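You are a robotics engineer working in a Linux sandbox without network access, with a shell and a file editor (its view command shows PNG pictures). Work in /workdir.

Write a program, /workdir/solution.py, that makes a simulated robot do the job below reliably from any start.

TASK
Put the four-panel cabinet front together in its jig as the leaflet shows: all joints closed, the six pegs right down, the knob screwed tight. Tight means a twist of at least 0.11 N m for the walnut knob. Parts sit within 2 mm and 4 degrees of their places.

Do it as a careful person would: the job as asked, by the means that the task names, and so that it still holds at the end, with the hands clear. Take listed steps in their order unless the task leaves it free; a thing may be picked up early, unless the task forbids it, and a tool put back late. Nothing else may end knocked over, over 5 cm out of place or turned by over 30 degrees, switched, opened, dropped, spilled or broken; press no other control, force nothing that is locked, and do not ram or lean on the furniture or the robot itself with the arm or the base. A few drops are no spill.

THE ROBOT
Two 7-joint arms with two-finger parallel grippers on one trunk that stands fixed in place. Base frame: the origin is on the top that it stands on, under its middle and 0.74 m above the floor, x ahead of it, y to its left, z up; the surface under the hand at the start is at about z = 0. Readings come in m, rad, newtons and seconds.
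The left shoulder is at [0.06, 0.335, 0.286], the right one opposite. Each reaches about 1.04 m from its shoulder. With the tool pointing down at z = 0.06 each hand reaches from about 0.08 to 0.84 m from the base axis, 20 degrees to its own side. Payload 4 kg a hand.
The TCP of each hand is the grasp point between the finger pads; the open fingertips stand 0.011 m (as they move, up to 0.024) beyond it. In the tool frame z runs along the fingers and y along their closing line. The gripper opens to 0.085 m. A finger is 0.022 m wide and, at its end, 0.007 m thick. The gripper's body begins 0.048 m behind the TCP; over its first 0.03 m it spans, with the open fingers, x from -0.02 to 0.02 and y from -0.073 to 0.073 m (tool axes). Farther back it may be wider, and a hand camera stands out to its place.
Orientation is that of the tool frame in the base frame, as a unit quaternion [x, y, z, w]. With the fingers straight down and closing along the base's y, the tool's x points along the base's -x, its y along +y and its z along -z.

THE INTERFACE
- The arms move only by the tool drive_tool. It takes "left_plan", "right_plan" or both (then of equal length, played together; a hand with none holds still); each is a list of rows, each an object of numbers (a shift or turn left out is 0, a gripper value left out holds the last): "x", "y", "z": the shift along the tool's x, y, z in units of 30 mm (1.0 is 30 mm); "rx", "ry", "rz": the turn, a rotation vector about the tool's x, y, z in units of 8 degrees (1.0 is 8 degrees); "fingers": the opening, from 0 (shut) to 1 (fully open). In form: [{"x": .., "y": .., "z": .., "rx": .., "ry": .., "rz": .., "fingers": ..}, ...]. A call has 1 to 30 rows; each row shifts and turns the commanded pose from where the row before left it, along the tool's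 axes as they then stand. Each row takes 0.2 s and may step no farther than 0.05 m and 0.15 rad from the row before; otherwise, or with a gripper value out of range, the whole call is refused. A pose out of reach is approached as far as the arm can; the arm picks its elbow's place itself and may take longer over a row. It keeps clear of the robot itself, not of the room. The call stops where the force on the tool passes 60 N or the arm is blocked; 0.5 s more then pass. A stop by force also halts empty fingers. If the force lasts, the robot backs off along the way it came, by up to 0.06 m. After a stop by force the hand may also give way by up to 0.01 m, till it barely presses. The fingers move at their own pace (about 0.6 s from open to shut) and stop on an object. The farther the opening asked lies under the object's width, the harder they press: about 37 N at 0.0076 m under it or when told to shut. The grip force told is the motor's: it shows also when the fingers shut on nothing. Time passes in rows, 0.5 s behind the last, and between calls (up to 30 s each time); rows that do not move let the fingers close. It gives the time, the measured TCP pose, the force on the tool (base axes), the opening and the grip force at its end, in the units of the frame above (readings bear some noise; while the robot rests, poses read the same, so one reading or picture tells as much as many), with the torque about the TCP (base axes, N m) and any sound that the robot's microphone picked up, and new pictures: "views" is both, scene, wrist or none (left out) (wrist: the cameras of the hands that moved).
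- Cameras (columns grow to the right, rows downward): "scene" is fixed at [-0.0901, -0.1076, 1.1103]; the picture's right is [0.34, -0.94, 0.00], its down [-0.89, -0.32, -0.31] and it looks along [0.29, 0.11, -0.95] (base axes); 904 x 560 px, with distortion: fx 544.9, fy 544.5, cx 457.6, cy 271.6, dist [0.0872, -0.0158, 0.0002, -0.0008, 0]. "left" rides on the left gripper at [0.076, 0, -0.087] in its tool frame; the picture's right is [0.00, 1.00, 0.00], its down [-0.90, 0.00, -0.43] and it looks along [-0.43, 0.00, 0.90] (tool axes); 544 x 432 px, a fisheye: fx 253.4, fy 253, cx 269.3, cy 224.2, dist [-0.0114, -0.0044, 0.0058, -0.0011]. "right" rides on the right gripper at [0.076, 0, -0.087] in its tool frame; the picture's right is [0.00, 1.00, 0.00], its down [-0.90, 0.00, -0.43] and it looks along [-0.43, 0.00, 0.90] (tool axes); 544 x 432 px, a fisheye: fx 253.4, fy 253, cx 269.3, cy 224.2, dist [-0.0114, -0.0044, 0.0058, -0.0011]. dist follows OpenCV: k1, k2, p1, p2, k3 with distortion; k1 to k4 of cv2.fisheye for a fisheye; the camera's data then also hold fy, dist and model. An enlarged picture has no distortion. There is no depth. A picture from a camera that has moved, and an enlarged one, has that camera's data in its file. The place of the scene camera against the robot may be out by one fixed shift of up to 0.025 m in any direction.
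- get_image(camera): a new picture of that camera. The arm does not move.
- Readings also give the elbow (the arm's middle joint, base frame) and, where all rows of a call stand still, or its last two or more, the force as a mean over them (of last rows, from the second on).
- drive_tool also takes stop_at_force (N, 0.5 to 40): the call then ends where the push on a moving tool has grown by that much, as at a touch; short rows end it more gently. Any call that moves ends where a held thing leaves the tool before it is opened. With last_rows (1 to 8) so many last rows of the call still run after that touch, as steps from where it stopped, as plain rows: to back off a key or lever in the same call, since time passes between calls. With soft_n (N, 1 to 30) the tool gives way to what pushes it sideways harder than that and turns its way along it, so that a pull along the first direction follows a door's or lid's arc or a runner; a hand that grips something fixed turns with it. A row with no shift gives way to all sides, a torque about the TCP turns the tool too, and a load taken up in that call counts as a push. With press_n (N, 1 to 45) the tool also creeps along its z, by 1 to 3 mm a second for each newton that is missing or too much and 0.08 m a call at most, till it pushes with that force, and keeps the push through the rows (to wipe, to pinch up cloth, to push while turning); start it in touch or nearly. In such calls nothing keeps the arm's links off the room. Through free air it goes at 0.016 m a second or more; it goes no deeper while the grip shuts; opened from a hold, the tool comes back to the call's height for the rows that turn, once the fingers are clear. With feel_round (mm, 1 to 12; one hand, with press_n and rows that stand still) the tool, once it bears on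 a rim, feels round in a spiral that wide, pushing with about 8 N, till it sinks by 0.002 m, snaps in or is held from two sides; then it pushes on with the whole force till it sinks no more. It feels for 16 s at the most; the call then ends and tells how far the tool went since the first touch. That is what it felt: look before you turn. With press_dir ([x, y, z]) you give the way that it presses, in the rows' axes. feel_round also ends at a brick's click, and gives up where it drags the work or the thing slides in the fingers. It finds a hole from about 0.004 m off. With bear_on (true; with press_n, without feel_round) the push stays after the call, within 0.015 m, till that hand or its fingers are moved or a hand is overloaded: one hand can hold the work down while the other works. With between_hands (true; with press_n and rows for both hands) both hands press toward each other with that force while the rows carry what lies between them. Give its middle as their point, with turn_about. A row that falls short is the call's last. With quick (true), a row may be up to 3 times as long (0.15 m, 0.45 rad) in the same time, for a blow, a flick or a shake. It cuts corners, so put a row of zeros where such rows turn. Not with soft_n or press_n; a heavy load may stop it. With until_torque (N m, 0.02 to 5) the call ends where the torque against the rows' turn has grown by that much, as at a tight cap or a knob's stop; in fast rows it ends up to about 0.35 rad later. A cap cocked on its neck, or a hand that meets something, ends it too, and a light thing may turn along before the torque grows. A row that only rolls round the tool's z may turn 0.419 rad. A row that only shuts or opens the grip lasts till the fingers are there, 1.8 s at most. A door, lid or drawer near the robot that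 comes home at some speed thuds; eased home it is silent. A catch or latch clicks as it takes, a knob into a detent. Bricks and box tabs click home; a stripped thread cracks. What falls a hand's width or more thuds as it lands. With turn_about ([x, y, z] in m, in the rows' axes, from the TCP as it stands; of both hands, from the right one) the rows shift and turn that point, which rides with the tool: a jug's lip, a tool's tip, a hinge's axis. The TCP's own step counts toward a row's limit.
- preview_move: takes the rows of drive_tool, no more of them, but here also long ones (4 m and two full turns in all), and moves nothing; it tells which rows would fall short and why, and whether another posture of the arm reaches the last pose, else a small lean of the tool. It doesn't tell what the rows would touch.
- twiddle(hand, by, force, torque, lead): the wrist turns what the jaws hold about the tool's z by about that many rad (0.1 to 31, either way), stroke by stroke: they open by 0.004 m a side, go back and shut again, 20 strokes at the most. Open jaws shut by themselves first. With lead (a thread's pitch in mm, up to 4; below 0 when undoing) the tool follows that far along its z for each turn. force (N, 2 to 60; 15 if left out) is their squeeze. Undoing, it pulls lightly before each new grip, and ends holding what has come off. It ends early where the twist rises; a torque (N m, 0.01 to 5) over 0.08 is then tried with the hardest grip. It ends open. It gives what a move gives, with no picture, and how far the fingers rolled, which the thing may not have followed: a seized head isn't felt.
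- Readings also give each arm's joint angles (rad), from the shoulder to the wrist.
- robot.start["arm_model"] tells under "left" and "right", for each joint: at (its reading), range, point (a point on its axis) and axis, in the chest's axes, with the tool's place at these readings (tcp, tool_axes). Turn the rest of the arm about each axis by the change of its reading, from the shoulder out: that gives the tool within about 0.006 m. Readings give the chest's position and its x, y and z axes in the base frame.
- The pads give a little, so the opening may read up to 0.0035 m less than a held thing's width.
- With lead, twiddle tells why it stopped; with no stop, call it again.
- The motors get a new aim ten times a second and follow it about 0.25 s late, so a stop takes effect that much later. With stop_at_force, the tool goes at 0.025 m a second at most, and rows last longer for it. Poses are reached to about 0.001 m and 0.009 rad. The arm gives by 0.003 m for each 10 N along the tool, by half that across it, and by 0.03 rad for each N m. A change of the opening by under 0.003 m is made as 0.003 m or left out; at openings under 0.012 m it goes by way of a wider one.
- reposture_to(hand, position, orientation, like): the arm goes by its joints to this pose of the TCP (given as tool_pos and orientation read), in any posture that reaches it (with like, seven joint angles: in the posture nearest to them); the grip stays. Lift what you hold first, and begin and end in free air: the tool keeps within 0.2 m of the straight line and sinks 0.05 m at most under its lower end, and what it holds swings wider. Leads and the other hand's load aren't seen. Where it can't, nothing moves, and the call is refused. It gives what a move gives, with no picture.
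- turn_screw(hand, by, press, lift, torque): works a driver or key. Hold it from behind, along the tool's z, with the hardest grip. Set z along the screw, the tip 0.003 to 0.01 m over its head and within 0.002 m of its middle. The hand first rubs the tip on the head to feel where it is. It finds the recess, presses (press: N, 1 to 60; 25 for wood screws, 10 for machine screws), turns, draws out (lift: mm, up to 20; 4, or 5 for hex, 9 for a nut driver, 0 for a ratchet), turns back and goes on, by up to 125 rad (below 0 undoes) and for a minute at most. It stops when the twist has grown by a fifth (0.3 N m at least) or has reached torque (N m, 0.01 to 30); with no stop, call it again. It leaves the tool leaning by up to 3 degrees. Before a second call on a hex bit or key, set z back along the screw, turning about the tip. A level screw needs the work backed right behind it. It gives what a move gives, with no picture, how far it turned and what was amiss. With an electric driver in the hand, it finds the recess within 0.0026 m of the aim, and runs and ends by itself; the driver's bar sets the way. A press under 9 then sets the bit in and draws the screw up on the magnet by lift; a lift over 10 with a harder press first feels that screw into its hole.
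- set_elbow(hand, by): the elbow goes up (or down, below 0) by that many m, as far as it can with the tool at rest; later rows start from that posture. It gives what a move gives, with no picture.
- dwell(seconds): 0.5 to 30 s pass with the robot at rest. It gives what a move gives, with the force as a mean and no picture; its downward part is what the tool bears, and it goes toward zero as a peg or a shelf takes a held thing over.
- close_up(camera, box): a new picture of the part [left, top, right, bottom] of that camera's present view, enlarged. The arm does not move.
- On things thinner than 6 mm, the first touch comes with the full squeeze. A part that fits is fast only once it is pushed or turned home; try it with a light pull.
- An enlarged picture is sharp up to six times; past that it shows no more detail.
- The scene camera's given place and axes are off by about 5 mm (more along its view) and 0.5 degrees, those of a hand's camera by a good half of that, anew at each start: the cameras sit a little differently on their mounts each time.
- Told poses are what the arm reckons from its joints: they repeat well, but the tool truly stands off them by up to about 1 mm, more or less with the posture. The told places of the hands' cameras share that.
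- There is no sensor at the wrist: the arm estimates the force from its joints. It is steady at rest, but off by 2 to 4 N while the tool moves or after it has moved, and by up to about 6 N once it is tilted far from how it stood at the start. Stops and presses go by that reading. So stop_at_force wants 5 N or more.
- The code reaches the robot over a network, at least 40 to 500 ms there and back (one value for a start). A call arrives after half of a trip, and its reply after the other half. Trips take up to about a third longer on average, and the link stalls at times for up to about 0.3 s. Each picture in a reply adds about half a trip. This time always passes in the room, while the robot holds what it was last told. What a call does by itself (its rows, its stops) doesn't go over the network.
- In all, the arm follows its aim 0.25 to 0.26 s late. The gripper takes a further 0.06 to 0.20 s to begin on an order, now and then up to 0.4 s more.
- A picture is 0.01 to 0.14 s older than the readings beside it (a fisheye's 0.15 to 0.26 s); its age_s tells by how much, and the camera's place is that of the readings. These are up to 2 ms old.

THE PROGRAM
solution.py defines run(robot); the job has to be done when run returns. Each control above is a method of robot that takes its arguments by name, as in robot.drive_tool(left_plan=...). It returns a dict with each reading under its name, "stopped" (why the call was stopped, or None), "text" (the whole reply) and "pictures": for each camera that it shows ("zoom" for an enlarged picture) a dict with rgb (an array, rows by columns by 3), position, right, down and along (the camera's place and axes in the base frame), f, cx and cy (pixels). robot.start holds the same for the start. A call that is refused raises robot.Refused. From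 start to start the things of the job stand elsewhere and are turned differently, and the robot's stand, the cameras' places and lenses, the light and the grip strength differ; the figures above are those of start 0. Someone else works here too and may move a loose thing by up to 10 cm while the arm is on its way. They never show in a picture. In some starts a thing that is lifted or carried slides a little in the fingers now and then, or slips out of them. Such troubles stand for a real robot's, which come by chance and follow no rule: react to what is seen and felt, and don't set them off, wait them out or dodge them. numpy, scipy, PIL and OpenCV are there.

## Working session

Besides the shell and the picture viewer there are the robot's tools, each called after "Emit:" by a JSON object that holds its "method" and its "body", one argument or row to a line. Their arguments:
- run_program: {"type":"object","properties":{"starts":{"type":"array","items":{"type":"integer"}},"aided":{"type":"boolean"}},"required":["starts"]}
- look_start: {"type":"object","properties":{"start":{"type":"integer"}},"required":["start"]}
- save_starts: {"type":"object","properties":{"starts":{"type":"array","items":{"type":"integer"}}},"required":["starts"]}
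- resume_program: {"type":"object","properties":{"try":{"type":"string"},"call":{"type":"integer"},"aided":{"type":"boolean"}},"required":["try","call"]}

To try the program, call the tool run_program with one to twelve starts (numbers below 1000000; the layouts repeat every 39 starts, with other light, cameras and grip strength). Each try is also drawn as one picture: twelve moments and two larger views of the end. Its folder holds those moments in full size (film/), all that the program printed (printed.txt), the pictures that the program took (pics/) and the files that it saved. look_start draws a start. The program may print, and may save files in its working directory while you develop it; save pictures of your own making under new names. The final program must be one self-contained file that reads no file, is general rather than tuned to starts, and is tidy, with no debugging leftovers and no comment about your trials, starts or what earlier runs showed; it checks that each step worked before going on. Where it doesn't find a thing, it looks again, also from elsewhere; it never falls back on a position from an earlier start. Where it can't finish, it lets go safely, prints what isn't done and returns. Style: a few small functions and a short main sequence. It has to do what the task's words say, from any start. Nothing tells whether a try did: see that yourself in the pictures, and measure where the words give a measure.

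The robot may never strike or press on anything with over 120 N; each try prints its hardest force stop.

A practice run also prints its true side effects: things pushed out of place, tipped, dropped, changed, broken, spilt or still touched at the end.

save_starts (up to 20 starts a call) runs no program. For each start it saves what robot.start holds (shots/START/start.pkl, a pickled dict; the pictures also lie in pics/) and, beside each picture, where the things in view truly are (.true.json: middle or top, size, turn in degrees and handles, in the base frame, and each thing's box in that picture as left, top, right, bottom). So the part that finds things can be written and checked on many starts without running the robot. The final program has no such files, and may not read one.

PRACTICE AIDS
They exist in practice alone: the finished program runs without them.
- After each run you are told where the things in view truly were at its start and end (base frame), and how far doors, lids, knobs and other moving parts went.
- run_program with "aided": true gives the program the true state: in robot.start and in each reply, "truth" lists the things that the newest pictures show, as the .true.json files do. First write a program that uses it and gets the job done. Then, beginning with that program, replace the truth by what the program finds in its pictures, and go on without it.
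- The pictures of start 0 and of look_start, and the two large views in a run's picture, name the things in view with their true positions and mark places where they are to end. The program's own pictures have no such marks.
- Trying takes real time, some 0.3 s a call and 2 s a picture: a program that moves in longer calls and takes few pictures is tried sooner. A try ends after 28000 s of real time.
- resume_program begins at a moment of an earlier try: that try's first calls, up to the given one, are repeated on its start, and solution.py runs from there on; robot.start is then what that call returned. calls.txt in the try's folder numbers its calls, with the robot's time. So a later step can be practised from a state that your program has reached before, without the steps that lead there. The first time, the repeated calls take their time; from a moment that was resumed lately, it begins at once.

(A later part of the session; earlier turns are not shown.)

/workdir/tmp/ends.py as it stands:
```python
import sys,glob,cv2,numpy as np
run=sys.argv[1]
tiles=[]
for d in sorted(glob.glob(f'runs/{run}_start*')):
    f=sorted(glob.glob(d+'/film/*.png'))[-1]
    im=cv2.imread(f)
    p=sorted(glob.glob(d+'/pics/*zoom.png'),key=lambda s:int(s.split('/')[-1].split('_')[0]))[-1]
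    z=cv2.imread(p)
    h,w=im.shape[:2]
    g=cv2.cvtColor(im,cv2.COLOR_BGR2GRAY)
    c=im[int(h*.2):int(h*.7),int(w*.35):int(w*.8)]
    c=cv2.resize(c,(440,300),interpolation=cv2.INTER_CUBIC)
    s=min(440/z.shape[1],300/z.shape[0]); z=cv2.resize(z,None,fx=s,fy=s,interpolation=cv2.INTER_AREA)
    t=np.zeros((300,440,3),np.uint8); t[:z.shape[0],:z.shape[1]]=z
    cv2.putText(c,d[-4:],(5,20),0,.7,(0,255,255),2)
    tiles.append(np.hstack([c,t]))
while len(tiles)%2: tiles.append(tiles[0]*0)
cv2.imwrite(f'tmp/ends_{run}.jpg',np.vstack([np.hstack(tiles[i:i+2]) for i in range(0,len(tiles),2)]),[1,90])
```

View /workdir/tmp/k1016.jpg

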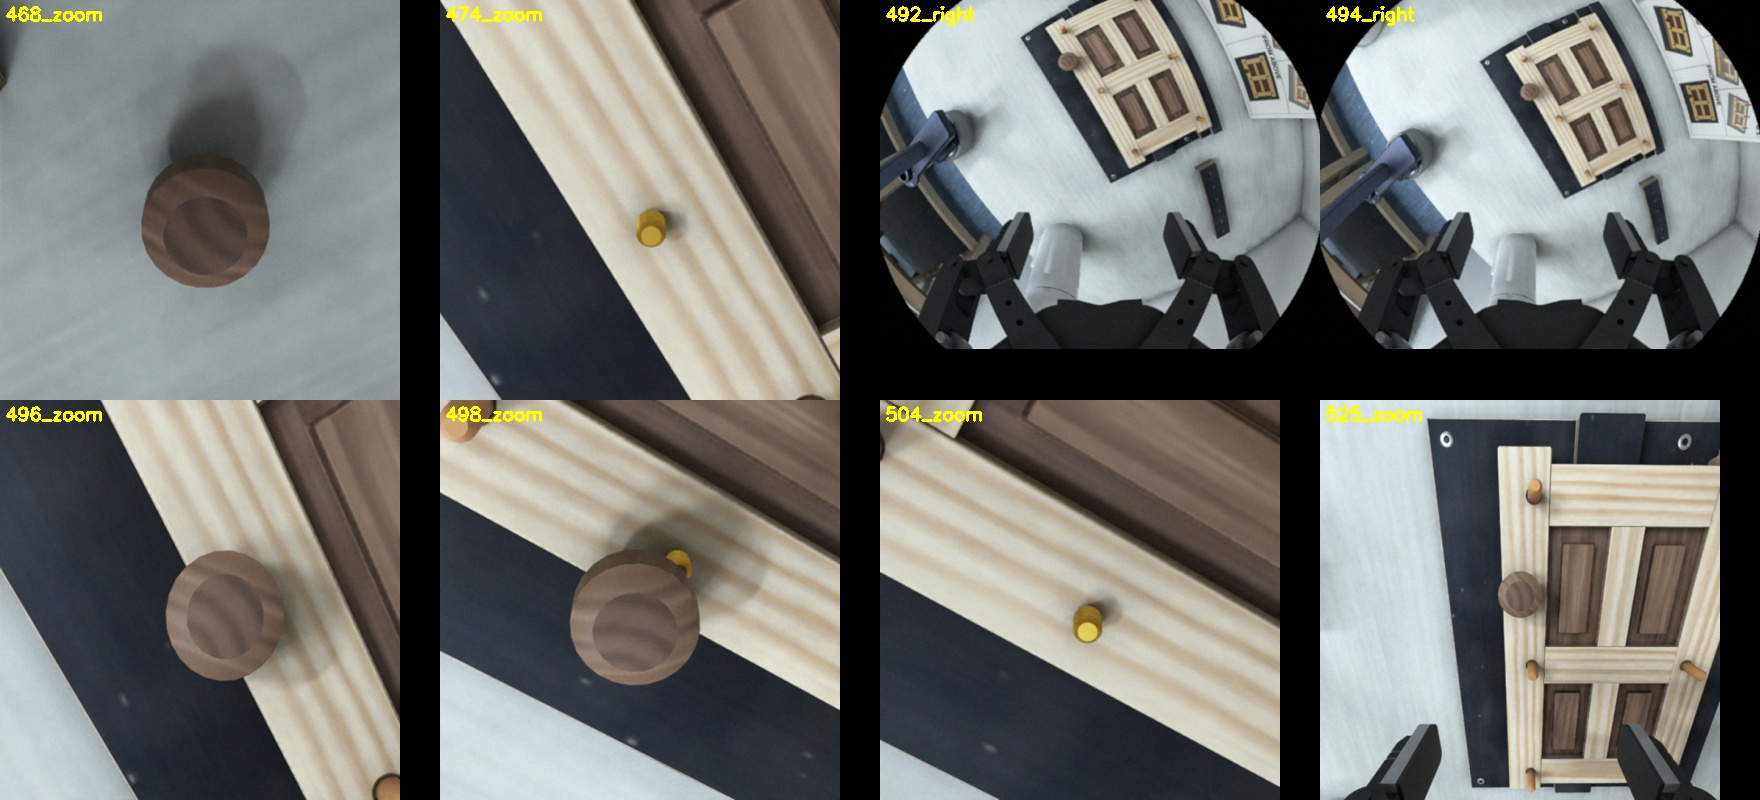

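Emit:
{"method": "run_program", "body": {
  "starts": [1024,1025,1026,1027,1028,1029,1030,1031,1032,1033,1034,1035]
}}

```text
start 1024: the program ran to its end; ended at 1068 s after 459 calls; force stops 0; side effects: none; picture: runs/036_start1024/film.png
truly, at the start (base frame, m): plain stile middle [0.372, 0.206, 0.01], turned -2.0 degrees; knob stile middle [0.374, 0.273, 0.014], turned -3.0 degrees; end rail middle [0.088, 0.186, 0.01], turned -176.0 degrees; double-grooved rail middle [0.214, 0.448, 0.01], turned -11.0 degrees; end rail middle [0.646, 0.379, 0.01], turned 118.0 degrees; muntin bar middle [0.183, -0.23, 0.01], turned -100.0 degrees; raised panel middle [0.389, -0.234, 0.01], turned -72.0 degrees; raised panel middle [0.278, -0.238, 0.01], turned -99.0 degrees; muntin bar middle [0.422, -0.352, 0.01], turned -89.0 degrees; raised panel middle [0.346, -0.355, 0.01], turned -91.0 degrees; raised panel middle [0.24, -0.366, 0.01], turned -102.0 degrees; draw peg middle [0.496, -0.165, 0.029], turned -97.0 degrees; draw peg middle [0.492, -0.2, 0.029], turned -97.0 degrees; draw peg middle [0.488, -0.234, 0.029], turned -97.0 degrees; draw peg middle [0.483, -0.269, 0.029], turned -97.0 degrees; draw peg middle [0.479, -0.304, 0.029], turned -97.0 degrees
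truly, at the end (base frame, m): plain stile middle [0.422, 0.002, 0.022], turned -90.0 degrees; knob stile middle [0.285, 0.002, 0.026], turned 90.0 degrees; end rail middle [0.353, -0.112, 0.022], turned 90.0 degrees; double-grooved rail middle [0.353, 0.002, 0.022], turned -90.0 degrees; end rail middle [0.354, 0.116, 0.022], turned -90.0 degrees; muntin bar middle [0.353, -0.054, 0.022], turned -90.0 degrees; raised panel middle [0.384, -0.054, 0.022], turned 90.0 degrees; raised panel middle [0.321, 0.06, 0.022], turned -90.0 degrees; muntin bar middle [0.353, 0.059, 0.022], turned -90.0 degrees; raised panel middle [0.384, 0.059, 0.022], turned 90.0 degrees; raised panel middle [0.321, -0.054, 0.022], turned -90.0 degrees; draw peg middle [0.416, -0.112, 0.035], turned -79.0 degrees; draw peg middle [0.416, 0.002, 0.035], turned -79.0 degrees; draw peg middle [0.416, 0.115, 0.035], turned -56.0 degrees; draw peg middle [0.29, 0.116, 0.035], turned -56.0 degrees; draw peg middle [0.29, 0.002, 0.035], turned -34.0 degrees
the muntin was not between the fingers; trying again
The cabinet front is together.

start 1025: the program ran to its end; ended at 1050 s after 450 calls; force stops 0; side effects: none; picture: runs/036_start1025/film.png
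truly, at the start (base frame, m): plain stile middle [0.373, 0.3, 0.01], turned 0.0 degrees; knob stile middle [0.358, 0.38, 0.014], turned -2.0 degrees; end rail middle [0.303, 0.442, 0.01], turned -90.0 degrees; double-grooved rail middle [0.532, 0.486, 0.01], turned 50.0 degrees; end rail middle [0.239, 0.542, 0.01], turned 141.0 degrees; muntin bar middle [0.492, 0.005, 0.01], turned -70.0 degrees; raised panel middle [0.331, -0.137, 0.01], turned -87.0 degrees; raised panel middle [0.122, -0.057, 0.01], turned -82.0 degrees; muntin bar middle [0.381, -0.412, 0.01], turned 174.0 degrees; raised panel middle [0.348, -0.262, 0.01], turned -75.0 degrees; raised panel middle [0.122, -0.181, 0.01], turned -94.0 degrees; draw peg middle [0.441, -0.097, 0.029], turned -86.0 degrees; draw peg middle [0.444, -0.132, 0.029], turned -86.0 degrees; draw peg middle [0.446, -0.167, 0.029], turned -86.0 degrees; draw peg middle [0.448, -0.202, 0.029], turned -86.0 degrees; draw peg middle [0.451, -0.237, 0.029], turned -86.0 degrees
truly, at the end (base frame, m): plain stile middle [0.422, 0.102, 0.022], turned -90.0 degrees; knob stile middle [0.285, 0.102, 0.026], turned 90.0 degrees; end rail middle [0.354, 0.216, 0.022], turned -90.0 degrees; double-grooved rail middle [0.354, 0.102, 0.022], turned 90.0 degrees; end rail middle [0.353, -0.012, 0.022], turned 90.0 degrees; muntin bar middle [0.353, 0.159, 0.022], turned -90.0 degrees; raised panel middle [0.384, 0.046, 0.022], turned -90.0 degrees; raised panel middle [0.384, 0.159, 0.022], turned -90.0 degrees; muntin bar middle [0.353, 0.045, 0.022], turned -90.0 degrees; raised panel middle [0.321, 0.159, 0.022], turned 90.0 degrees; raised panel middle [0.321, 0.046, 0.022], turned -90.0 degrees; draw peg middle [0.416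, -0.013, 0.035], turned -58.0 degrees; draw peg middle [0.416, 0.102, 0.035], turned -56.0 degrees; draw peg middle [0.417, 0.216, 0.035], turned -56.0 degrees; draw peg middle [0.291, 0.216, 0.035], turned -34.0 degrees; draw peg middle [0.29, 0.102, 0.035], turned -33.0 degrees
The cabinet front is together.

start 1026: the program ran to its end; ended at 1056 s after 459 calls; force stops 0; side effects: none; picture: runs/036_start1026/film.png
truly, at the start (base frame, m): plain stile middle [0.416, 0.303, 0.01], turned -10.0 degrees; knob stile middle [0.341, 0.376, 0.014], turned -1.0 degrees; end rail middle [0.182, 0.479, 0.01], turned -92.0 degrees; double-grooved rail middle [0.649, 0.347, 0.01], turned 169.0 degrees; end rail middle [0.341, 0.5, 0.01], turned -154.0 degrees; muntin bar middle [0.21, -0.401, 0.01], turned -125.0 degrees; raised panel middle [0.351, -0.134, 0.01], turned -92.0 degrees; raised panel middle [0.184, -0.148, 0.01], turned -89.0 degrees; muntin bar middle [0.539, -0.354, 0.01], turned -53.0 degrees; raised panel middle [0.345, -0.253, 0.01], turned -87.0 degrees; raised panel middle [0.197, -0.271, 0.01], turned -117.0 degrees; draw peg middle [0.431, -0.091, 0.029], turned -92.0 degrees; draw peg middle [0.43, -0.126, 0.029], turned -92.0 degrees; draw peg middle [0.428, -0.161, 0.029], turned -92.0 degrees; draw peg middle [0.427, -0.196, 0.029], turned -92.0 degrees; draw peg middle [0.425, -0.231, 0.029], turned -92.0 degrees
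truly, at the end (base frame, m): plain stile middle [0.422, 0.102, 0.022], turned -90.0 degrees; knob stile middle [0.285, 0.102, 0.026], turned 90.0 degrees; end rail middle [0.353, -0.012, 0.022], turned 90.0 degrees; double-grooved rail middle [0.354, 0.102, 0.022], turned 90.0 degrees; end rail middle [0.354, 0.216, 0.022], turned -90.0 degrees; muntin bar middle [0.353, 0.045, 0.022], turned -90.0 degrees; raised panel middle [0.384, 0.045, 0.022], turned -90.0 degrees; raised panel middle [0.385, 0.159, 0.022], turned -91.0 degrees; muntin bar middle [0.353, 0.159, 0.022], turned 89.0 degrees; raised panel middle [0.322, 0.159, 0.022], turned -90.0 degrees; raised panel middle [0.321, 0.045, 0.022], turned -90.0 degrees; draw peg middle [0.417, -0.012, 0.035], turned -56.0 degrees; draw peg middle [0.417, 0.102, 0.035], turned -58.0 degrees; draw peg middle [0.417, 0.216, 0.035], turned -56.0 degrees; draw peg middle [0.291, 0.217, 0.035], turned -56.0 degrees; draw peg middle [0.291, 0.102, 0.035], turned -55.0 degrees
The cabinet front is together.

start 1027: the program ran to its end; ended at 1115 s after 465 calls; force stops 0; side effects: none; picture: runs/036_start1027/film.png
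truly, at the start (base frame, m): plain stile middle [0.372, 0.195, 0.01], turned 0.0 degrees; knob stile middle [0.343, 0.276, 0.014], turned -173.0 degrees; end rail middle [0.303, 0.342, 0.01], turned -90.0 degrees; double-grooved rail middle [0.458, 0.438, 0.01], turned 129.0 degrees; end rail middle [0.256, 0.501, 0.01], turned 18.0 degrees; muntin bar middle [0.413, -0.242, 0.01], turned -90.0 degrees; raised panel middle [0.342, -0.224, 0.01], turned -97.0 degrees; raised panel middle [0.196, -0.242, 0.01], turned -97.0 degrees; muntin bar middle [0.346, -0.527, 0.01], turned 144.0 degrees; raised panel middle [0.326, -0.364, 0.01], turned -89.0 degrees; raised panel middle [0.196, -0.357, 0.01], turned -102.0 degrees; draw peg middle [0.46, -0.227, 0.029], turned -86.0 degrees; draw peg middle [0.463, -0.262, 0.029], turned -86.0 degrees; draw peg middle [0.465, -0.297, 0.029], turned -86.0 degrees; draw peg middle [0.468, -0.332, 0.029], turned -86.0 degrees; draw peg middle [0.471, -0.367, 0.029], turned -86.0 degrees
truly, at the end (base frame, m): plain stile middle [0.422, 0.002, 0.022], turned -90.0 degrees; knob stile middle [0.285, 0.002, 0.026], turned 90.0 degrees; end rail middle [0.353, -0.112, 0.022], turned 90.0 degrees; double-grooved rail middle [0.353, 0.002, 0.022], turned 90.0 degrees; end rail middle [0.354, 0.116, 0.022], turned -90.0 degrees; muntin bar middle [0.353, -0.055, 0.022], turned -90.0 degrees; raised panel middle [0.385, 0.059, 0.022], turned -90.0 degrees; raised panel middle [0.321, 0.058, 0.022], turned 90.0 degrees; muntin bar middle [0.353, 0.059, 0.022], turned -90.0 degrees; raised panel middle [0.384, -0.055, 0.022], turned 90.0 degrees; raised panel middle [0.321, -0.055, 0.022], turned -90.0 degrees; draw peg middle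 [0.417, -0.112, 0.035], turned -57.0 degrees; draw peg middle [0.416, 0.002, 0.035], turned -56.0 degrees; draw peg middle [0.417, 0.116, 0.035], turned -34.0 degrees; draw peg middle [0.291, 0.116, 0.035], turned -34.0 degrees; draw peg middle [0.29, 0.002, 0.035], turned -33.0 degrees
the muntin or something else was in the way of the fingers; trying again
The cabinet front is together.

start 1028: the program ran to its end; ended at 1139 s after 447 calls; force stops 0; side effects: none; picture: runs/036_start1028/film.png
truly, at the start (base frame, m): plain stile middle [0.381, 0.228, 0.01], turned -9.0 degrees; knob stile middle [0.395, 0.307, 0.014], turned -4.0 degrees; end rail middle [0.586, 0.391, 0.01], turned -86.0 degrees; double-grooved rail middle [0.339, 0.503, 0.01], turned -116.0 degrees; end rail middle [0.188, 0.25, 0.01], turned 163.0 degrees; muntin bar middle [0.481, -0.467, 0.01], turned 86.0 degrees; raised panel middle [0.404, -0.231, 0.01], turned -84.0 degrees; raised panel middle [0.172, -0.134, 0.01], turned -85.0 degrees; muntin bar middle [0.17, -0.419, 0.01], turned 45.0 degrees; raised panel middle [0.326, -0.357, 0.01], turned -83.0 degrees; raised panel middle [0.179, -0.308, 0.01], turned -100.0 degrees; draw peg middle [0.481, -0.217, 0.029], turned -69.0 degrees; draw peg middle [0.494, -0.249, 0.029], turned -69.0 degrees; draw peg middle [0.507, -0.282, 0.029], turned -69.0 degrees; draw peg middle [0.519, -0.314, 0.029], turned -69.0 degrees; draw peg middle [0.532, -0.347, 0.029], turned -69.0 degrees
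truly, at the end (base frame, m): plain stile middle [0.422, 0.002, 0.022], turned -90.0 degrees; knob stile middle [0.285, 0.002, 0.026], turned 90.0 degrees; end rail middle [0.354, 0.115, 0.022], turned -90.0 degrees; double-grooved rail middle [0.353, 0.002, 0.022], turned -90.0 degrees; end rail middle [0.353, -0.112, 0.022], turned 90.0 degrees; muntin bar middle [0.353, 0.058, 0.022], turned -90.0 degrees; raised panel middle [0.384, 0.059, 0.022], turned -90.0 degrees; raised panel middle [0.384, -0.055, 0.022], turned -90.0 degrees; muntin bar middle [0.353, -0.055, 0.022], turned 90.0 degrees; raised panel middle [0.321, 0.058, 0.022], turned 90.0 degrees; raised panel middle [0.321, -0.056, 0.022], turned -90.0 degrees; draw peg middle [0.416, -0.112, 0.035], turned -54.0 degrees; draw peg middle [0.416, 0.002, 0.035], turned -56.0 degrees; draw peg middle [0.416, 0.115, 0.035], turned -11.0 degrees; draw peg middle [0.291, 0.116, 0.035], turned 11.0 degrees; draw peg middle [0.29, 0.002, 0.035], turned 13.0 degrees
The cabinet front is together.

start 1029: the program ran to its end; ended at 1268 s after 524 calls; force stops 0; side effects: none; picture: runs/036_start1029/film.png
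truly, at the start (base frame, m): plain stile middle [0.365, 0.188, 0.01], turned 13.0 degrees; knob stile middle [0.29, 0.465, 0.014], turned 21.0 degrees; end rail middle [0.301, 0.284, 0.01], turned -96.0 degrees; double-grooved rail middle [0.485, 0.296, 0.01], turned -96.0 degrees; end rail middle [0.514, 0.389, 0.01], turned -85.0 degrees; muntin bar middle [0.55, -0.339, 0.01], turned -76.0 degrees; raised panel middle [0.346, -0.282, 0.01], turned -78.0 degrees; raised panel middle [0.146, -0.238, 0.01], turned -106.0 degrees; muntin bar middle [0.432, -0.563, 0.01], turned 52.0 degrees; raised panel middle [0.364, -0.4, 0.01], turned -88.0 degrees; raised panel middle [0.215, -0.436, 0.01], turned -64.0 degrees; draw peg middle [0.43, -0.253, 0.029], turned -78.0 degrees; draw peg middle [0.437, -0.287, 0.029], turned -78.0 degrees; draw peg middle [0.444, -0.321, 0.029], turned -78.0 degrees; draw peg middle [0.451, -0.356, 0.029], turned -78.0 degrees; draw peg middle [0.458, -0.39, 0.029], turned -78.0 degrees
truly, at the end (base frame, m): plain stile middle [0.422, -0.048, 0.022], turned -90.0 degrees; knob stile middle [0.285, -0.048, 0.026], turned 90.0 degrees; end rail middle [0.353, -0.162, 0.022], turned 90.0 degrees; double-grooved rail middle [0.353, -0.048, 0.022], turned -90.0 degrees; end rail middle [0.354, 0.066, 0.022], turned -90.0 degrees; muntin bar middle [0.353, -0.105, 0.022], turned 90.0 degrees; raised panel middle [0.384, -0.105, 0.022], turned 90.0 degrees; raised panel middle [0.321, -0.105, 0.022], turned -90.0 degrees; muntin bar middle [0.353, 0.009, 0.022], turned 90.0 degrees; raised panel middle [0.384, 0.009, 0.022], turned 90.0 degrees; raised panel middle [0.321, 0.009, 0.022], turned 90.0 degrees; draw peg middle [0.416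, -0.048, 0.035], turned -56.0 degrees; draw peg middle [0.417, 0.066, 0.035], turned 7.0 degrees; draw peg middle [0.291, 0.066, 0.035], turned 11.0 degrees; draw peg middle [0.291, -0.048, 0.035], turned 11.0 degrees; draw peg middle [0.29, -0.162, 0.035], turned -34.0 degrees
the plain stile slipped out of the fingers; trying again
the plain stile slipped out of the fingers; trying again
the stile had to be drawn clear; trying again
The cabinet front is together.

start 1030: the program ran to its end; ended at 1181 s after 497 calls; force stops 0; side effects: none; picture: runs/036_start1030/film.png
truly, at the start (base frame, m): plain stile middle [0.374, 0.014, 0.01], turned -2.0 degrees; knob stile middle [0.372, 0.19, 0.014], turned -103.0 degrees; end rail middle [0.129, -0.061, 0.01], turned 126.0 degrees; double-grooved rail middle [0.607, 0.173, 0.01], turned 130.0 degrees; end rail middle [0.167, 0.2, 0.01], turned 103.0 degrees; muntin bar middle [0.22, -0.649, 0.01], turned -10.0 degrees; raised panel middle [0.331, -0.443, 0.01], turned -80.0 degrees; raised panel middle [0.173, -0.42, 0.01], turned -119.0 degrees; muntin bar middle [0.575, -0.489, 0.01], turned 55.0 degrees; raised panel middle [0.337, -0.563, 0.01], turned -90.0 degrees; raised panel middle [0.232, -0.548, 0.01], turned -90.0 degrees; draw peg middle [0.452, -0.443, 0.029], turned -102.0 degrees; draw peg middle [0.444, -0.477, 0.029], turned -102.0 degrees; draw peg middle [0.436, -0.511, 0.029], turned -102.0 degrees; draw peg middle [0.429, -0.545, 0.029], turned -102.0 degrees; draw peg middle [0.421, -0.58, 0.029], turned -102.0 degrees
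truly, at the end (base frame, m): plain stile middle [0.422, -0.198, 0.022], turned -90.0 degrees; knob stile middle [0.285, -0.199, 0.026], turned 90.0 degrees; end rail middle [0.353, -0.084, 0.022], turned -90.0 degrees; double-grooved rail middle [0.353, -0.198, 0.022], turned 90.0 degrees; end rail middle [0.353, -0.312, 0.022], turned 90.0 degrees; muntin bar middle [0.353, -0.141, 0.022], turned 90.0 degrees; raised panel middle [0.321, -0.142, 0.022], turned 90.0 degrees; raised panel middle [0.322, -0.255, 0.022], turned -89.0 degrees; muntin bar middle [0.353, -0.255, 0.022], turned 91.0 degrees; raised panel middle [0.385, -0.255, 0.022], turned -89.0 degrees; raised panel middle [0.384, -0.141, 0.022], turned 90.0 degrees; draw peg middle [0.417, -0.312, 0.035], turned -101.0 degrees; draw peg middle [0.416, -0.198, 0.035], turned -56.0 degrees; draw peg middle [0.416, -0.084, 0.035], turned -56.0 degrees; draw peg middle [0.29, -0.085, 0.035], turned -11.0 degrees; draw peg middle [0.29, -0.199, 0.035], turned -43.0 degrees
the end rail slipped out of the fingers; trying again
the muntin slipped out of the fingers; trying again
The cabinet front is together.

start 1031: the program ran to its end; ended at 1033 s after 443 calls; force stops 0; side effects: none; picture: runs/036_start1031/film.png
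truly, at the start (base frame, m): plain stile middle [0.434, 0.296, 0.01], turned 2.0 degrees; knob stile middle [0.387, 0.404, 0.014], turned 8.0 degrees; end rail middle [0.339, 0.611, 0.01], turned 140.0 degrees; double-grooved rail middle [0.64, 0.423, 0.01], turned -45.0 degrees; end rail middle [0.298, 0.489, 0.01], turned 75.0 degrees; muntin bar middle [0.083, -0.193, 0.01], turned 124.0 degrees; raised panel middle [0.402, -0.15, 0.01], turned -93.0 degrees; raised panel middle [0.15, -0.041, 0.01], turned -69.0 degrees; muntin bar middle [0.42, -0.272, 0.01], turned -86.0 degrees; raised panel middle [0.326, -0.273, 0.01], turned -87.0 degrees; raised panel middle [0.188, -0.177, 0.01], turned -88.0 degrees; draw peg middle [0.471, -0.091, 0.029], turned -88.0 degrees; draw peg middle [0.473, -0.126, 0.029], turned -88.0 degrees; draw peg middle [0.474, -0.161, 0.029], turned -88.0 degrees; draw peg middle [0.475, -0.196, 0.029], turned -88.0 degrees; draw peg middle [0.476, -0.231, 0.029], turned -88.0 degrees
truly, at the end (base frame, m): plain stile middle [0.422, 0.102, 0.022], turned -90.0 degrees; knob stile middle [0.285, 0.102, 0.026], turned 90.0 degrees; end rail middle [0.353, -0.012, 0.022], turned 90.0 degrees; double-grooved rail middle [0.354, 0.102, 0.022], turned -90.0 degrees; end rail middle [0.354, 0.216, 0.022], turned -90.0 degrees; muntin bar middle [0.353, 0.045, 0.022], turned 90.0 degrees; raised panel middle [0.322, 0.158, 0.022], turned -90.0 degrees; raised panel middle [0.385, 0.159, 0.022], turned -90.0 degrees; muntin bar middle [0.353, 0.159, 0.022], turned -90.0 degrees; raised panel middle [0.321, 0.045, 0.022], turned -90.0 degrees; raised panel middle [0.384, 0.045, 0.022], turned -90.0 degrees; draw peg middle [0.417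, -0.012, 0.035], turned -56.0 degrees; draw peg middle [0.417, 0.102, 0.035], turned -59.0 degrees; draw peg middle [0.417, 0.216, 0.035], turned -62.0 degrees; draw peg middle [0.291, 0.216, 0.035], turned -34.0 degrees; draw peg middle [0.291, 0.102, 0.035], turned -31.0 degrees
The cabinet front is together.

start 1032: the program ran to its end; ended at 1144 s after 481 calls; force stops 0; side effects: none; picture: runs/036_start1032/film.png
truly, at the start (base frame, m): plain stile middle [0.373, 0.204, 0.01], turned 0.0 degrees; knob stile middle [0.295, 0.276, 0.014], turned -5.0 degrees; end rail middle [0.335, 0.384, 0.01], turned -65.0 degrees; double-grooved rail middle [0.553, 0.428, 0.01], turned -125.0 degrees; end rail middle [0.26, 0.508, 0.01], turned -111.0 degrees; muntin bar middle [0.4, -0.233, 0.01], turned -97.0 degrees; raised panel middle [0.332, -0.243, 0.01], turned -80.0 degrees; raised panel middle [0.152, -0.229, 0.01], turned -59.0 degrees; muntin bar middle [0.296, -0.5, 0.01], turned 119.0 degrees; raised panel middle [0.376, -0.366, 0.01], turned -102.0 degrees; raised panel middle [0.174, -0.359, 0.01], turned -84.0 degrees; draw peg middle [0.493, -0.185, 0.029], turned -96.0 degrees; draw peg middle [0.489, -0.22, 0.029], turned -96.0 degrees; draw peg middle [0.486, -0.255, 0.029], turned -96.0 degrees; draw peg middle [0.482, -0.289, 0.029], turned -96.0 degrees; draw peg middle [0.478, -0.324, 0.029], turned -96.0 degrees
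truly, at the end (base frame, m): plain stile middle [0.422, 0.002, 0.022], turned -90.0 degrees; knob stile middle [0.285, 0.002, 0.026], turned 90.0 degrees; end rail middle [0.353, 0.116, 0.022], turned -90.0 degrees; double-grooved rail middle [0.353, 0.002, 0.022], turned -90.0 degrees; end rail middle [0.354, -0.112, 0.022], turned 90.0 degrees; muntin bar middle [0.353, 0.059, 0.022], turned -90.0 degrees; raised panel middle [0.384, 0.059, 0.022], turned -90.0 degrees; raised panel middle [0.321, 0.059, 0.022], turned 90.0 degrees; muntin bar middle [0.353, -0.055, 0.022], turned 90.0 degrees; raised panel middle [0.384, -0.054, 0.022], turned -90.0 degrees; raised panel middle [0.321, -0.054, 0.022], turned 90.0 degrees; draw peg middle [0.417, -0.112, 0.035], turned -101.0 degrees; draw peg middle [0.417, 0.002, 0.035], turned -100.0 degrees; draw peg middle [0.416, 0.116, 0.035], turned -56.0 degrees; draw peg middle [0.291, 0.116, 0.035], turned -34.0 degrees; draw peg middle [0.291, 0.002, 0.035], turned -33.0 degrees
the panel had to be drawn clear; trying again
The cabinet front is together.

start 1033: the program ran to its end; ended at 1048 s after 477 calls; force stops 0; side effects: none; picture: runs/036_start1033/film.png
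truly, at the start (base frame, m): plain stile middle [0.316, 0.353, 0.01], turned -12.0 degrees; knob stile middle [0.167, 0.111, 0.014], turned -99.0 degrees; end rail middle [0.392, 0.544, 0.01], turned -95.0 degrees; double-grooved rail middle [0.562, 0.41, 0.01], turned -93.0 degrees; end rail middle [0.309, 0.467, 0.01], turned -85.0 degrees; muntin bar middle [0.112, -0.15, 0.01], turned 82.0 degrees; raised panel middle [0.396, -0.136, 0.01], turned -92.0 degrees; raised panel middle [0.235, -0.137, 0.01], turned -106.0 degrees; muntin bar middle [0.394, -0.258, 0.01], turned -96.0 degrees; raised panel middle [0.328, -0.261, 0.01], turned -99.0 degrees; raised panel middle [0.214, -0.275, 0.01], turned -90.0 degrees; draw peg middle [0.464, -0.13, 0.029], turned -88.0 degrees; draw peg middle [0.466, -0.165, 0.029], turned -88.0 degrees; draw peg middle [0.467, -0.2, 0.029], turned -88.0 degrees; draw peg middle [0.468, -0.235, 0.029], turned -88.0 degrees; draw peg middle [0.469, -0.27, 0.029], turned -88.0 degrees
truly, at the end (base frame, m): plain stile middle [0.422, 0.102, 0.022], turned -90.0 degrees; knob stile middle [0.285, 0.102, 0.026], turned 90.0 degrees; end rail middle [0.354, -0.012, 0.022], turned 90.0 degrees; double-grooved rail middle [0.353, 0.102, 0.022], turned -90.0 degrees; end rail middle [0.353, 0.217, 0.022], turned -90.0 degrees; muntin bar middle [0.353, 0.159, 0.022], turned -90.0 degrees; raised panel middle [0.385, 0.045, 0.022], turned -90.0 degrees; raised panel middle [0.384, 0.159, 0.022], turned -90.0 degrees; muntin bar middle [0.353, 0.045, 0.022], turned -90.0 degrees; raised panel middle [0.321, 0.159, 0.022], turned -90.0 degrees; raised panel middle [0.322, 0.045, 0.022], turned -90.0 degrees; draw peg middle [0.417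, -0.012, 0.035], turned -102.0 degrees; draw peg middle [0.417, 0.102, 0.035], turned -59.0 degrees; draw peg middle [0.417, 0.216, 0.035], turned -56.0 degrees; draw peg middle [0.291, 0.217, 0.035], turned -34.0 degrees; draw peg middle [0.291, 0.102, 0.035], turned -33.0 degrees
the plain stile was not between the fingers; trying again
the middle rail slipped out of the fingers; trying again
the knob slipped out of the fingers; trying again
The cabinet front is together.

start 1034: the program ran to its end; ended at 1359 s after 617 calls; force stops 0; side effects: none; picture: runs/036_start1034/film.png
truly, at the start (base frame, m): plain stile middle [0.324, 0.122, 0.01], turned 5.0 degrees; knob stile middle [0.385, 0.186, 0.014], turned -2.0 degrees; end rail middle [0.29, 0.241, 0.01], turned -93.0 degrees; double-grooved rail middle [0.552, 0.311, 0.01], turned 134.0 degrees; end rail middle [0.383, 0.358, 0.01], turned -157.0 degrees; muntin bar middle [0.499, -0.245, 0.01], turned 76.0 degrees; raised panel middle [0.328, -0.336, 0.01], turned -89.0 degrees; raised panel middle [0.162, -0.264, 0.01], turned -70.0 degrees; muntin bar middle [0.103, -0.559, 0.01], turned -58.0 degrees; raised panel middle [0.327, -0.453, 0.01], turned -90.0 degrees; raised panel middle [0.243, -0.452, 0.01], turned -70.0 degrees; draw peg middle [0.415, -0.363, 0.029], turned -72.0 degrees; draw peg middle [0.426, -0.396, 0.029], turned -72.0 degrees; draw peg middle [0.437, -0.429, 0.029], turned -72.0 degrees; draw peg middle [0.447, -0.463, 0.029], turned -72.0 degrees; draw peg middle [0.458, -0.496, 0.029], turned -72.0 degrees
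truly, at the end (base frame, m): plain stile middle [0.422, -0.098, 0.022], turned -90.0 degrees; knob stile middle [0.285, -0.099, 0.026], turned 90.0 degrees; end rail middle [0.353, -0.213, 0.022], turned 90.0 degrees; double-grooved rail middle [0.353, -0.098, 0.022], turned 90.0 degrees; end rail middle [0.353, 0.016, 0.022], turned -90.0 degrees; muntin bar middle [0.353, -0.041, 0.022], turned 90.0 degrees; raised panel middle [0.321, -0.041, 0.022], turned 90.0 degrees; raised panel middle [0.321, -0.155, 0.022], turned -90.0 degrees; muntin bar middle [0.353, -0.155, 0.022], turned 90.0 degrees; raised panel middle [0.384, -0.041, 0.022], turned 90.0 degrees; raised panel middle [0.384, -0.155, 0.022], turned 90.0 degrees; draw peg middle [0.416, -0.212, 0.035], turned -34.0 degrees; draw peg middle [0.416, -0.098, 0.035], turned -34.0 degrees; draw peg middle [0.416, 0.016, 0.035], turned -34.0 degrees; draw peg middle [0.291, 0.016, 0.035], turned -12.0 degrees; draw peg middle [0.29, -0.099, 0.035], turned -10.0 degrees
the panel slipped out of the fingers; trying again
the knob stile slipped out of the fingers; trying again
the peg slipped out of the fingers; trying again
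the set peg does not stand in its place; trying again
the set peg does not stand in its place; trying again
the set peg does not stand in its place; trying again
the set peg does not stand in its place; trying again
the set peg does not stand in its place; trying again
the set peg does not stand in its place; trying again
the set peg does not stand in its place; trying again
the set peg does not stand in its place; trying again
the set peg does not stand in its place; trying again
the set peg does not stand in its place; trying again
The cabinet front is together.

start 1035: the program ran to its end; ended at 1187 s after 482 calls; force stops 0; side effects: none; picture: runs/036_start1035/film.png
truly, at the start (base frame, m): plain stile middle [0.314, 0.262, 0.01], turned 2.0 degrees; knob stile middle [0.512, 0.407, 0.014], turned 6.0 degrees; end rail middle [0.252, 0.366, 0.01], turned 103.0 degrees; double-grooved rail middle [0.632, 0.296, 0.01], turned 64.0 degrees; end rail middle [0.27, 0.489, 0.01], turned 93.0 degrees; muntin bar middle [0.403, -0.242, 0.01], turned -97.0 degrees; raised panel middle [0.342, -0.235, 0.01], turned -90.0 degrees; raised panel middle [0.127, -0.181, 0.01], turned -86.0 degrees; muntin bar middle [0.199, -0.442, 0.01], turned 83.0 degrees; raised panel middle [0.379, -0.352, 0.01], turned -88.0 degrees; raised panel middle [0.29, -0.419, 0.01], turned -107.0 degrees; draw peg middle [0.482, -0.212, 0.029], turned -96.0 degrees; draw peg middle [0.479, -0.246, 0.029], turned -96.0 degrees; draw peg middle [0.475, -0.281, 0.029], turned -96.0 degrees; draw peg middle [0.472, -0.316, 0.029], turned -96.0 degrees; draw peg middle [0.469, -0.351, 0.029], turned -96.0 degrees
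truly, at the end (base frame, m): plain stile middle [0.422, 0.002, 0.022], turned -90.0 degrees; knob stile middle [0.285, 0.002, 0.026], turned 90.0 degrees; end rail middle [0.353, -0.112, 0.022], turned 90.0 degrees; double-grooved rail middle [0.353, 0.002, 0.022], turned 90.0 degrees; end rail middle [0.353, 0.116, 0.022], turned -90.0 degrees; muntin bar middle [0.353, 0.059, 0.022], turned -90.0 degrees; raised panel middle [0.384, 0.059, 0.022], turned -90.0 degrees; raised panel middle [0.321, 0.058, 0.022], turned -90.0 degrees; muntin bar middle [0.353, -0.055, 0.022], turned -90.0 degrees; raised panel middle [0.384, -0.055, 0.022], turned 90.0 degrees; raised panel middle [0.321, -0.055, 0.022], turned -90.0 degrees; draw peg middle [0.417, -0.112, 0.035], turned -102.0 degrees; draw peg middle [0.416, 0.002, 0.035], turned -101.0 degrees; draw peg middle [0.416, 0.116, 0.035], turned -34.0 degrees; draw peg middle [0.291, 0.116, 0.035], turned -34.0 degrees; draw peg middle [0.29, 0.002, 0.035], turned -32.0 degrees
the middle rail was not between the fingers; trying again
The cabinet front is together.
```

```bash
cd /workdir && python3 tmp/ends.py 036 && sed -n '395,617p' runs/036_start1034/calls.txt | grep -v drive_tool | tr '\n' ';' ; echo; ls runs/036_start1034/pics | grep png | sort -n | tail -70 | tr '\n' ' '; ls runs/036_start1034/film
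```

```text
396 765.6 s close_up;402 775.5 s close_up;412 797.9 s close_up;418 806.8 s close_up;428 830.0 s close_up;436 844.9 s get_image;437 846.6 s close_up;439 849.1 s close_up;446 861.9 s get_image;448 867.2 s get_image;449 869.0 s close_up;451 871.5 s close_up;458 884.6 s get_image;460 890.1 s get_image;461 891.9 s close_up;463 894.3 s close_up;470 907.3 s get_image;472 912.9 s get_image;473 914.7 s close_up;475 917.1 s close_up;482 929.5 s get_image;484 934.8 s get_image;485 936.2 s close_up;487 938.8 s close_up;494 951.0 s get_image;496 956.2 s get_image;497 957.6 s close_up;499 960.0 s close_up;506 973.2 s get_image;508 978.7 s get_image;509 980.4 s close_up;511 982.8 s close_up;512 986.1 s reposture_to;519 998.3 s get_image;521 1003.5 s get_image;522 1005.2 s close_up;524 1007.6 s close_up;531 1020.4 s get_image;533 1026.4 s get_image;534 1028.2 s close_up;536 1030.8 s close_up;543 1043.8 s get_image;545 1048.8 s get_image;546 1050.2 s close_up;548 1052.6 s close_up;555 1065.3 s get_image;557 1070.3 s get_image;558 1072.1 s close_up;560 1074.5 s close_up;562 1076.6 s get_image;564 1079.3 s close_up;566 1082.7 s close_up;571 1093.0 s reposture_to;577 1105.5 s close_up;583 1117.1 s close_up;593 1139.9 s close_up;599 1151.0 s close_up;602 1219.9 s twiddle;603 1291.6 s twiddle;604 1329.8 s twiddle;616 1353.9 s close_up;
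354_zoom.png 357_zoom.png 364_right.png 366_zoom.png 367_zoom.png 369_zoom.png 380_zoom.png 392_zoom.png 394_zoom.png 401_zoom.png 411_zoom.png 417_zoom.png 428_zoom.png 434_zoom.png 445_zoom.png 451_zoom.png 461_zoom.png 468_zoom.png 478_zoom.png 487_right.png 488_zoom.png 490_zoom.png 497_right.png 499_right.png 500_zoom.png 502_zoom.png 509_right.png 512_right.png 513_zoom.png 515_zoom.png 522_right.png 524_right.png 525_zoom.png 527_zoom.png 534_right.png 536_right.png 537_zoom.png 540_zoom.png 547_right.png 549_right.png 550_zoom.png 552_zoom.png 559_right.png 561_right.png 562_zoom.png 564_zoom.png 573_right.png 575_right.png 576_zoom.png 578_zoom.png 585_right.png 587_right.png 588_zoom.png 590_zoom.png 598_right.png 600_right.png 601_zoom.png 603_zoom.png 610_right.png 612_right.png 613_zoom.png 615_zoom.png 617_right.png 619_zoom.png 621_zoom.png 633_zoom.png 639_zoom.png 649_zoom.png 655_zoom.png 675_zoom.png 00_0s.png
01_39s.png
02_102s.png
03_147s.png
04_208s.png
05_293s.png
06_469s.png
07_648s.png
08_801s.png
09_939s.png
10_1156s.png
11_1359s.png
```

View /workdir/tmp/ends_036.jpg

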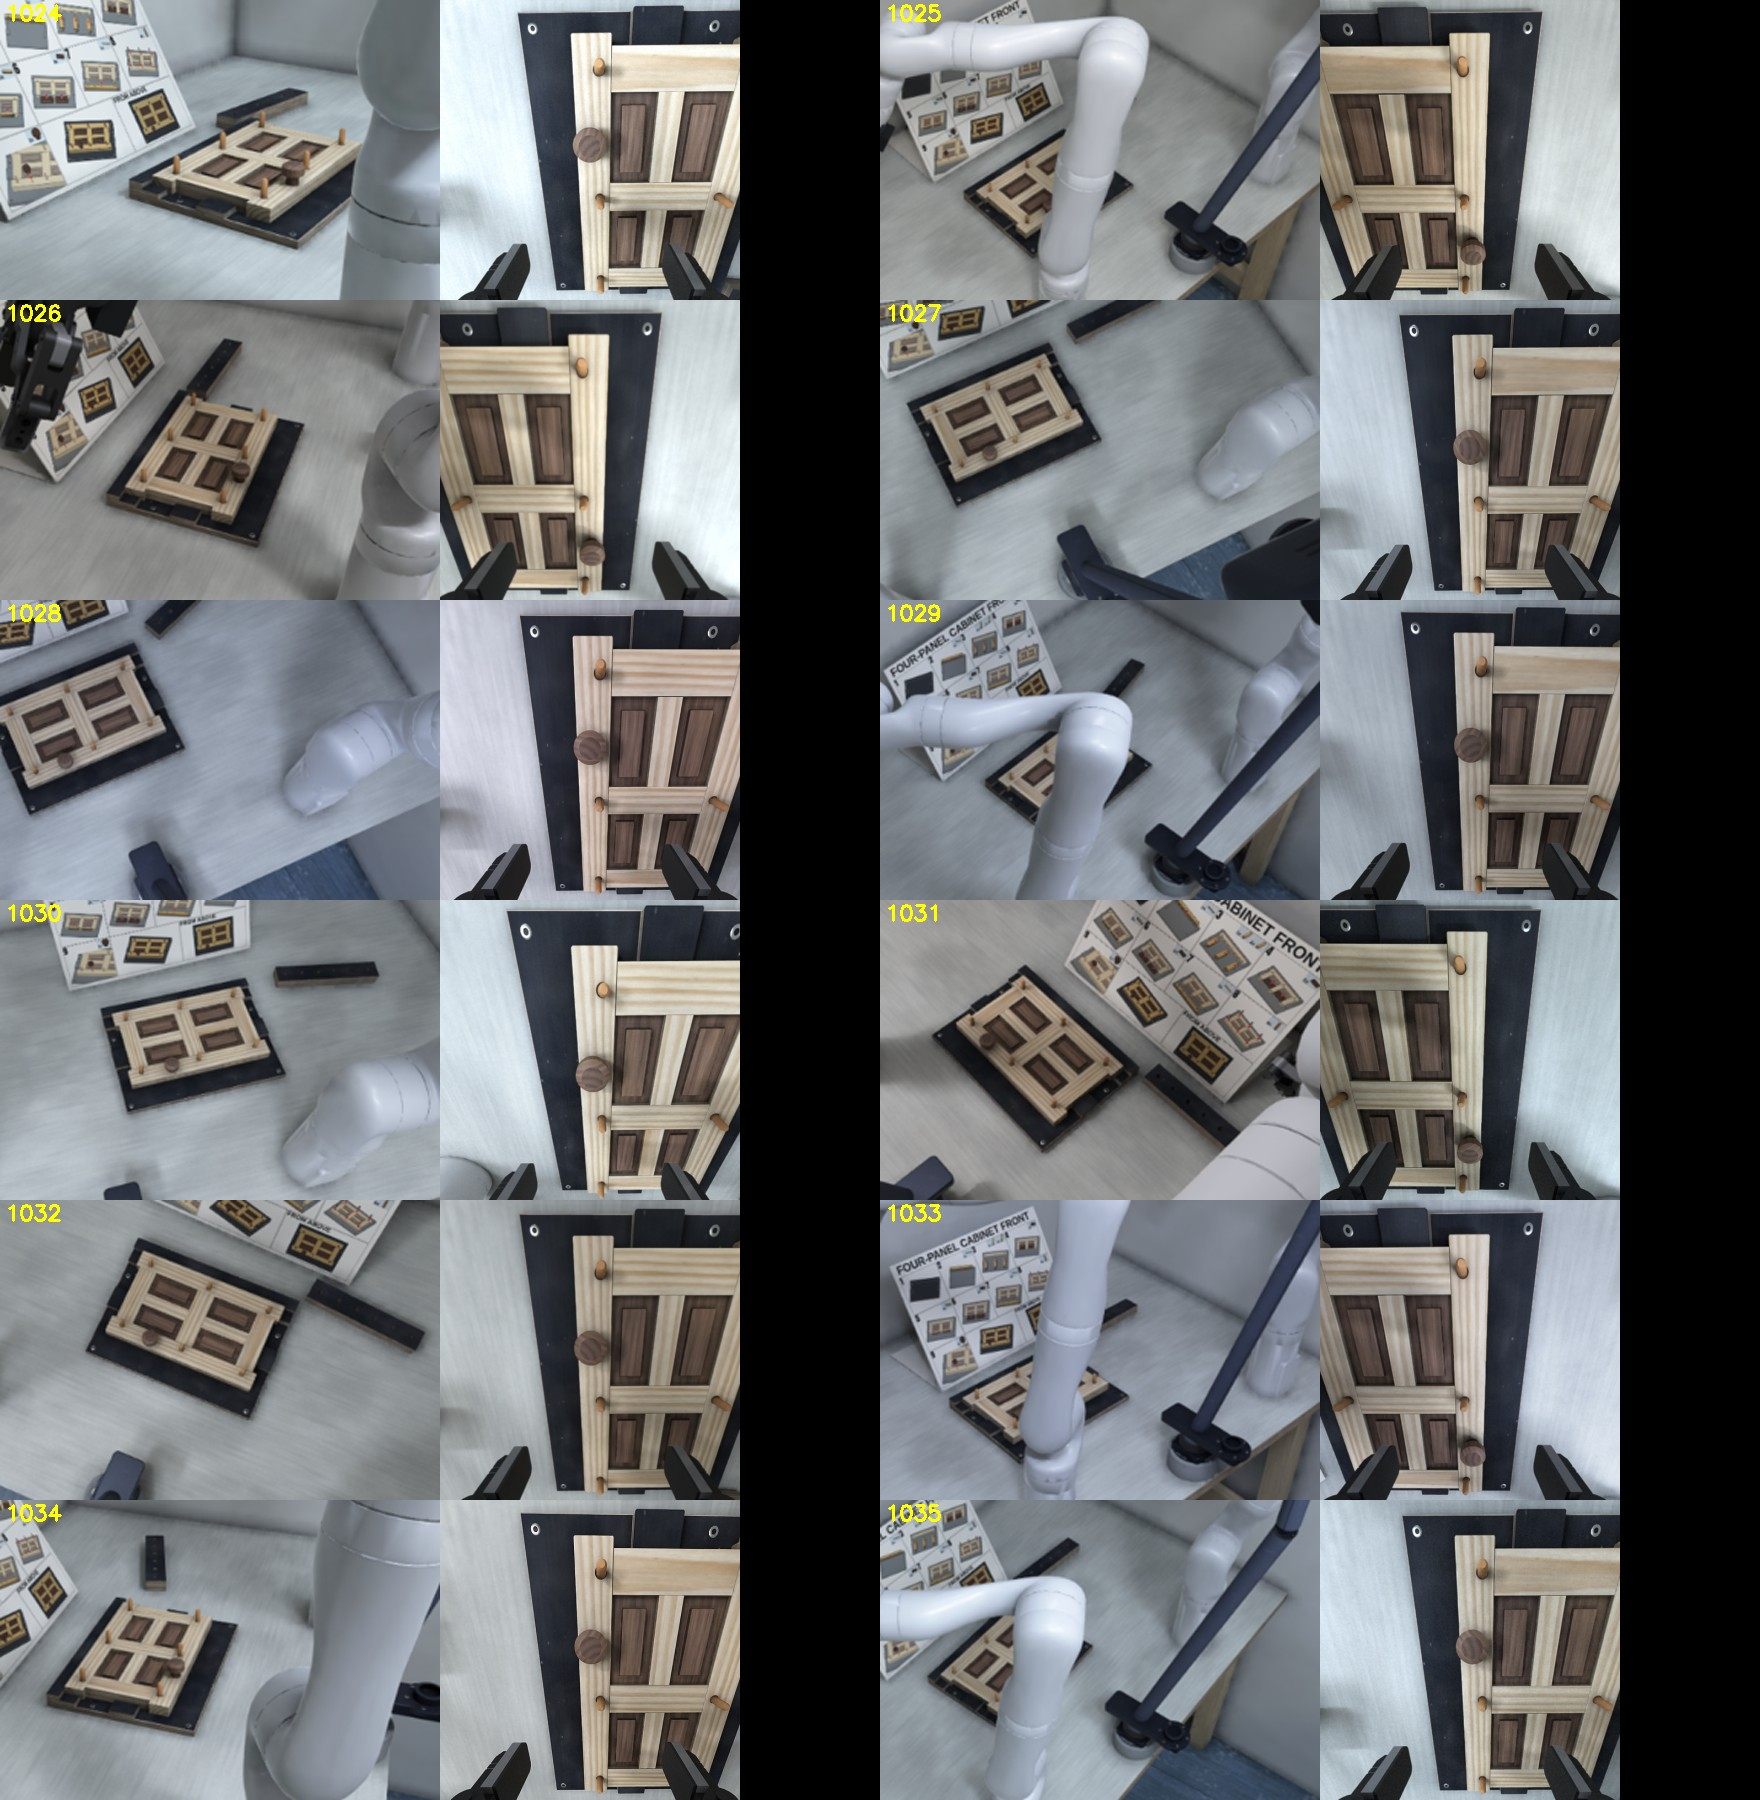

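```bash
cd /workdir && python3 - <<'E'
import cv2,numpy as np
d='runs/036_start1034/pics/'
t=[]
for n in ['478_zoom','487_right','490_zoom','497_right','502_zoom','515_zoom','603_zoom','615_zoom','617_right','619_zoom','621_zoom','633_zoom']:
    z=cv2.imread(d+n+'.png'); s=min(440/z.shape[1],400/z.shape[0]); z=cv2.resize(z,None,fx=s,fy=s,interpolation=cv2.INTER_AREA)
    c=np.zeros((400,440,3),np.uint8); c[:z.shape[0],:z.shape[1]]=z; cv2.putText(c,n,(5,20),0,.6,(0,255,255),2); t.append(c)
cv2.imwrite('tmp/k1034.jpg',np.vstack([np.hstack(t[i:i+4]) for i in (0,4,8)]))
E
cat runs/036_start1034/pics/490_zoom.json; cat tmp/t60.py | head -60
```

```text
{"position": [0.2902, -0.2123, 0.2741], "right": [0.0011, -1.0, -0.0008], "down": [-0.902, -0.0012, 0.4318], "along": [-0.4318, 0.0002, -0.902], "f": 2029.4, "cx": 310.9, "cy": 1282.2, "age_s": 0.215}import sys;sys.path.insert(0,'tmp')
exec(open('tmp/t9.py').read().split("if __name__")[0])
def at2(run,call):
    st=pickle.load(open(f'runs/{run}/state_{call}.pkl','rb'))
    robot,bench=setup(int(run.split('start')[1])%39)
    bench.parts=[Part(**p) for p in st['parts']];bench.leaflet=st['leaflet'];bench.jig.frame=st['jig']
    for a,s in zip(bench.arms,st['arms']):
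        m=robot.arms[a.name]; m.joints=a.joints=s['joints']; m.aim=a.aim=a.measured=a.tool(a.joints); a.jig=s['jig']
    return bench
if __name__=='__main__':
    b=at2('027_start471',247)
    seat=SEATS[7]
    part=handiest(b,b.loose('muntin'),entries(b,seat))
    hold,goal=plan_fetch(b,part,entries(b,seat))
    print(hold.arm.name,part.frame[:3,3],yaw_of(part.frame),goal[:3,3])
    for a in b.arms: print(a.name,a.joints,a.aim[:3,3],parked(b,a))
    hover(b,part,hold,[part.frame])
    for a in b.arms: print(a.name,a.joints,a.aim[:3,3],parked(b,a))
    L,R=b.arms
    print(clearances(b,L,[L.joints],85,OVERHEAD,R.balls(R.joints)))
    try: park(b,L)
    except Trouble as e: print(e)
    for g in L.postures(rest_pose(b,L)):
        print('goal',g,workable(b,L,g,(),85,OVERHEAD,R.balls(R.joints)))
        line=joint_line(L.joints,g)
        print(np.array([clearances(b,L,[q],85,OVERHEAD,R.balls(R.joints)) for q in line[::4]]))
        break
```

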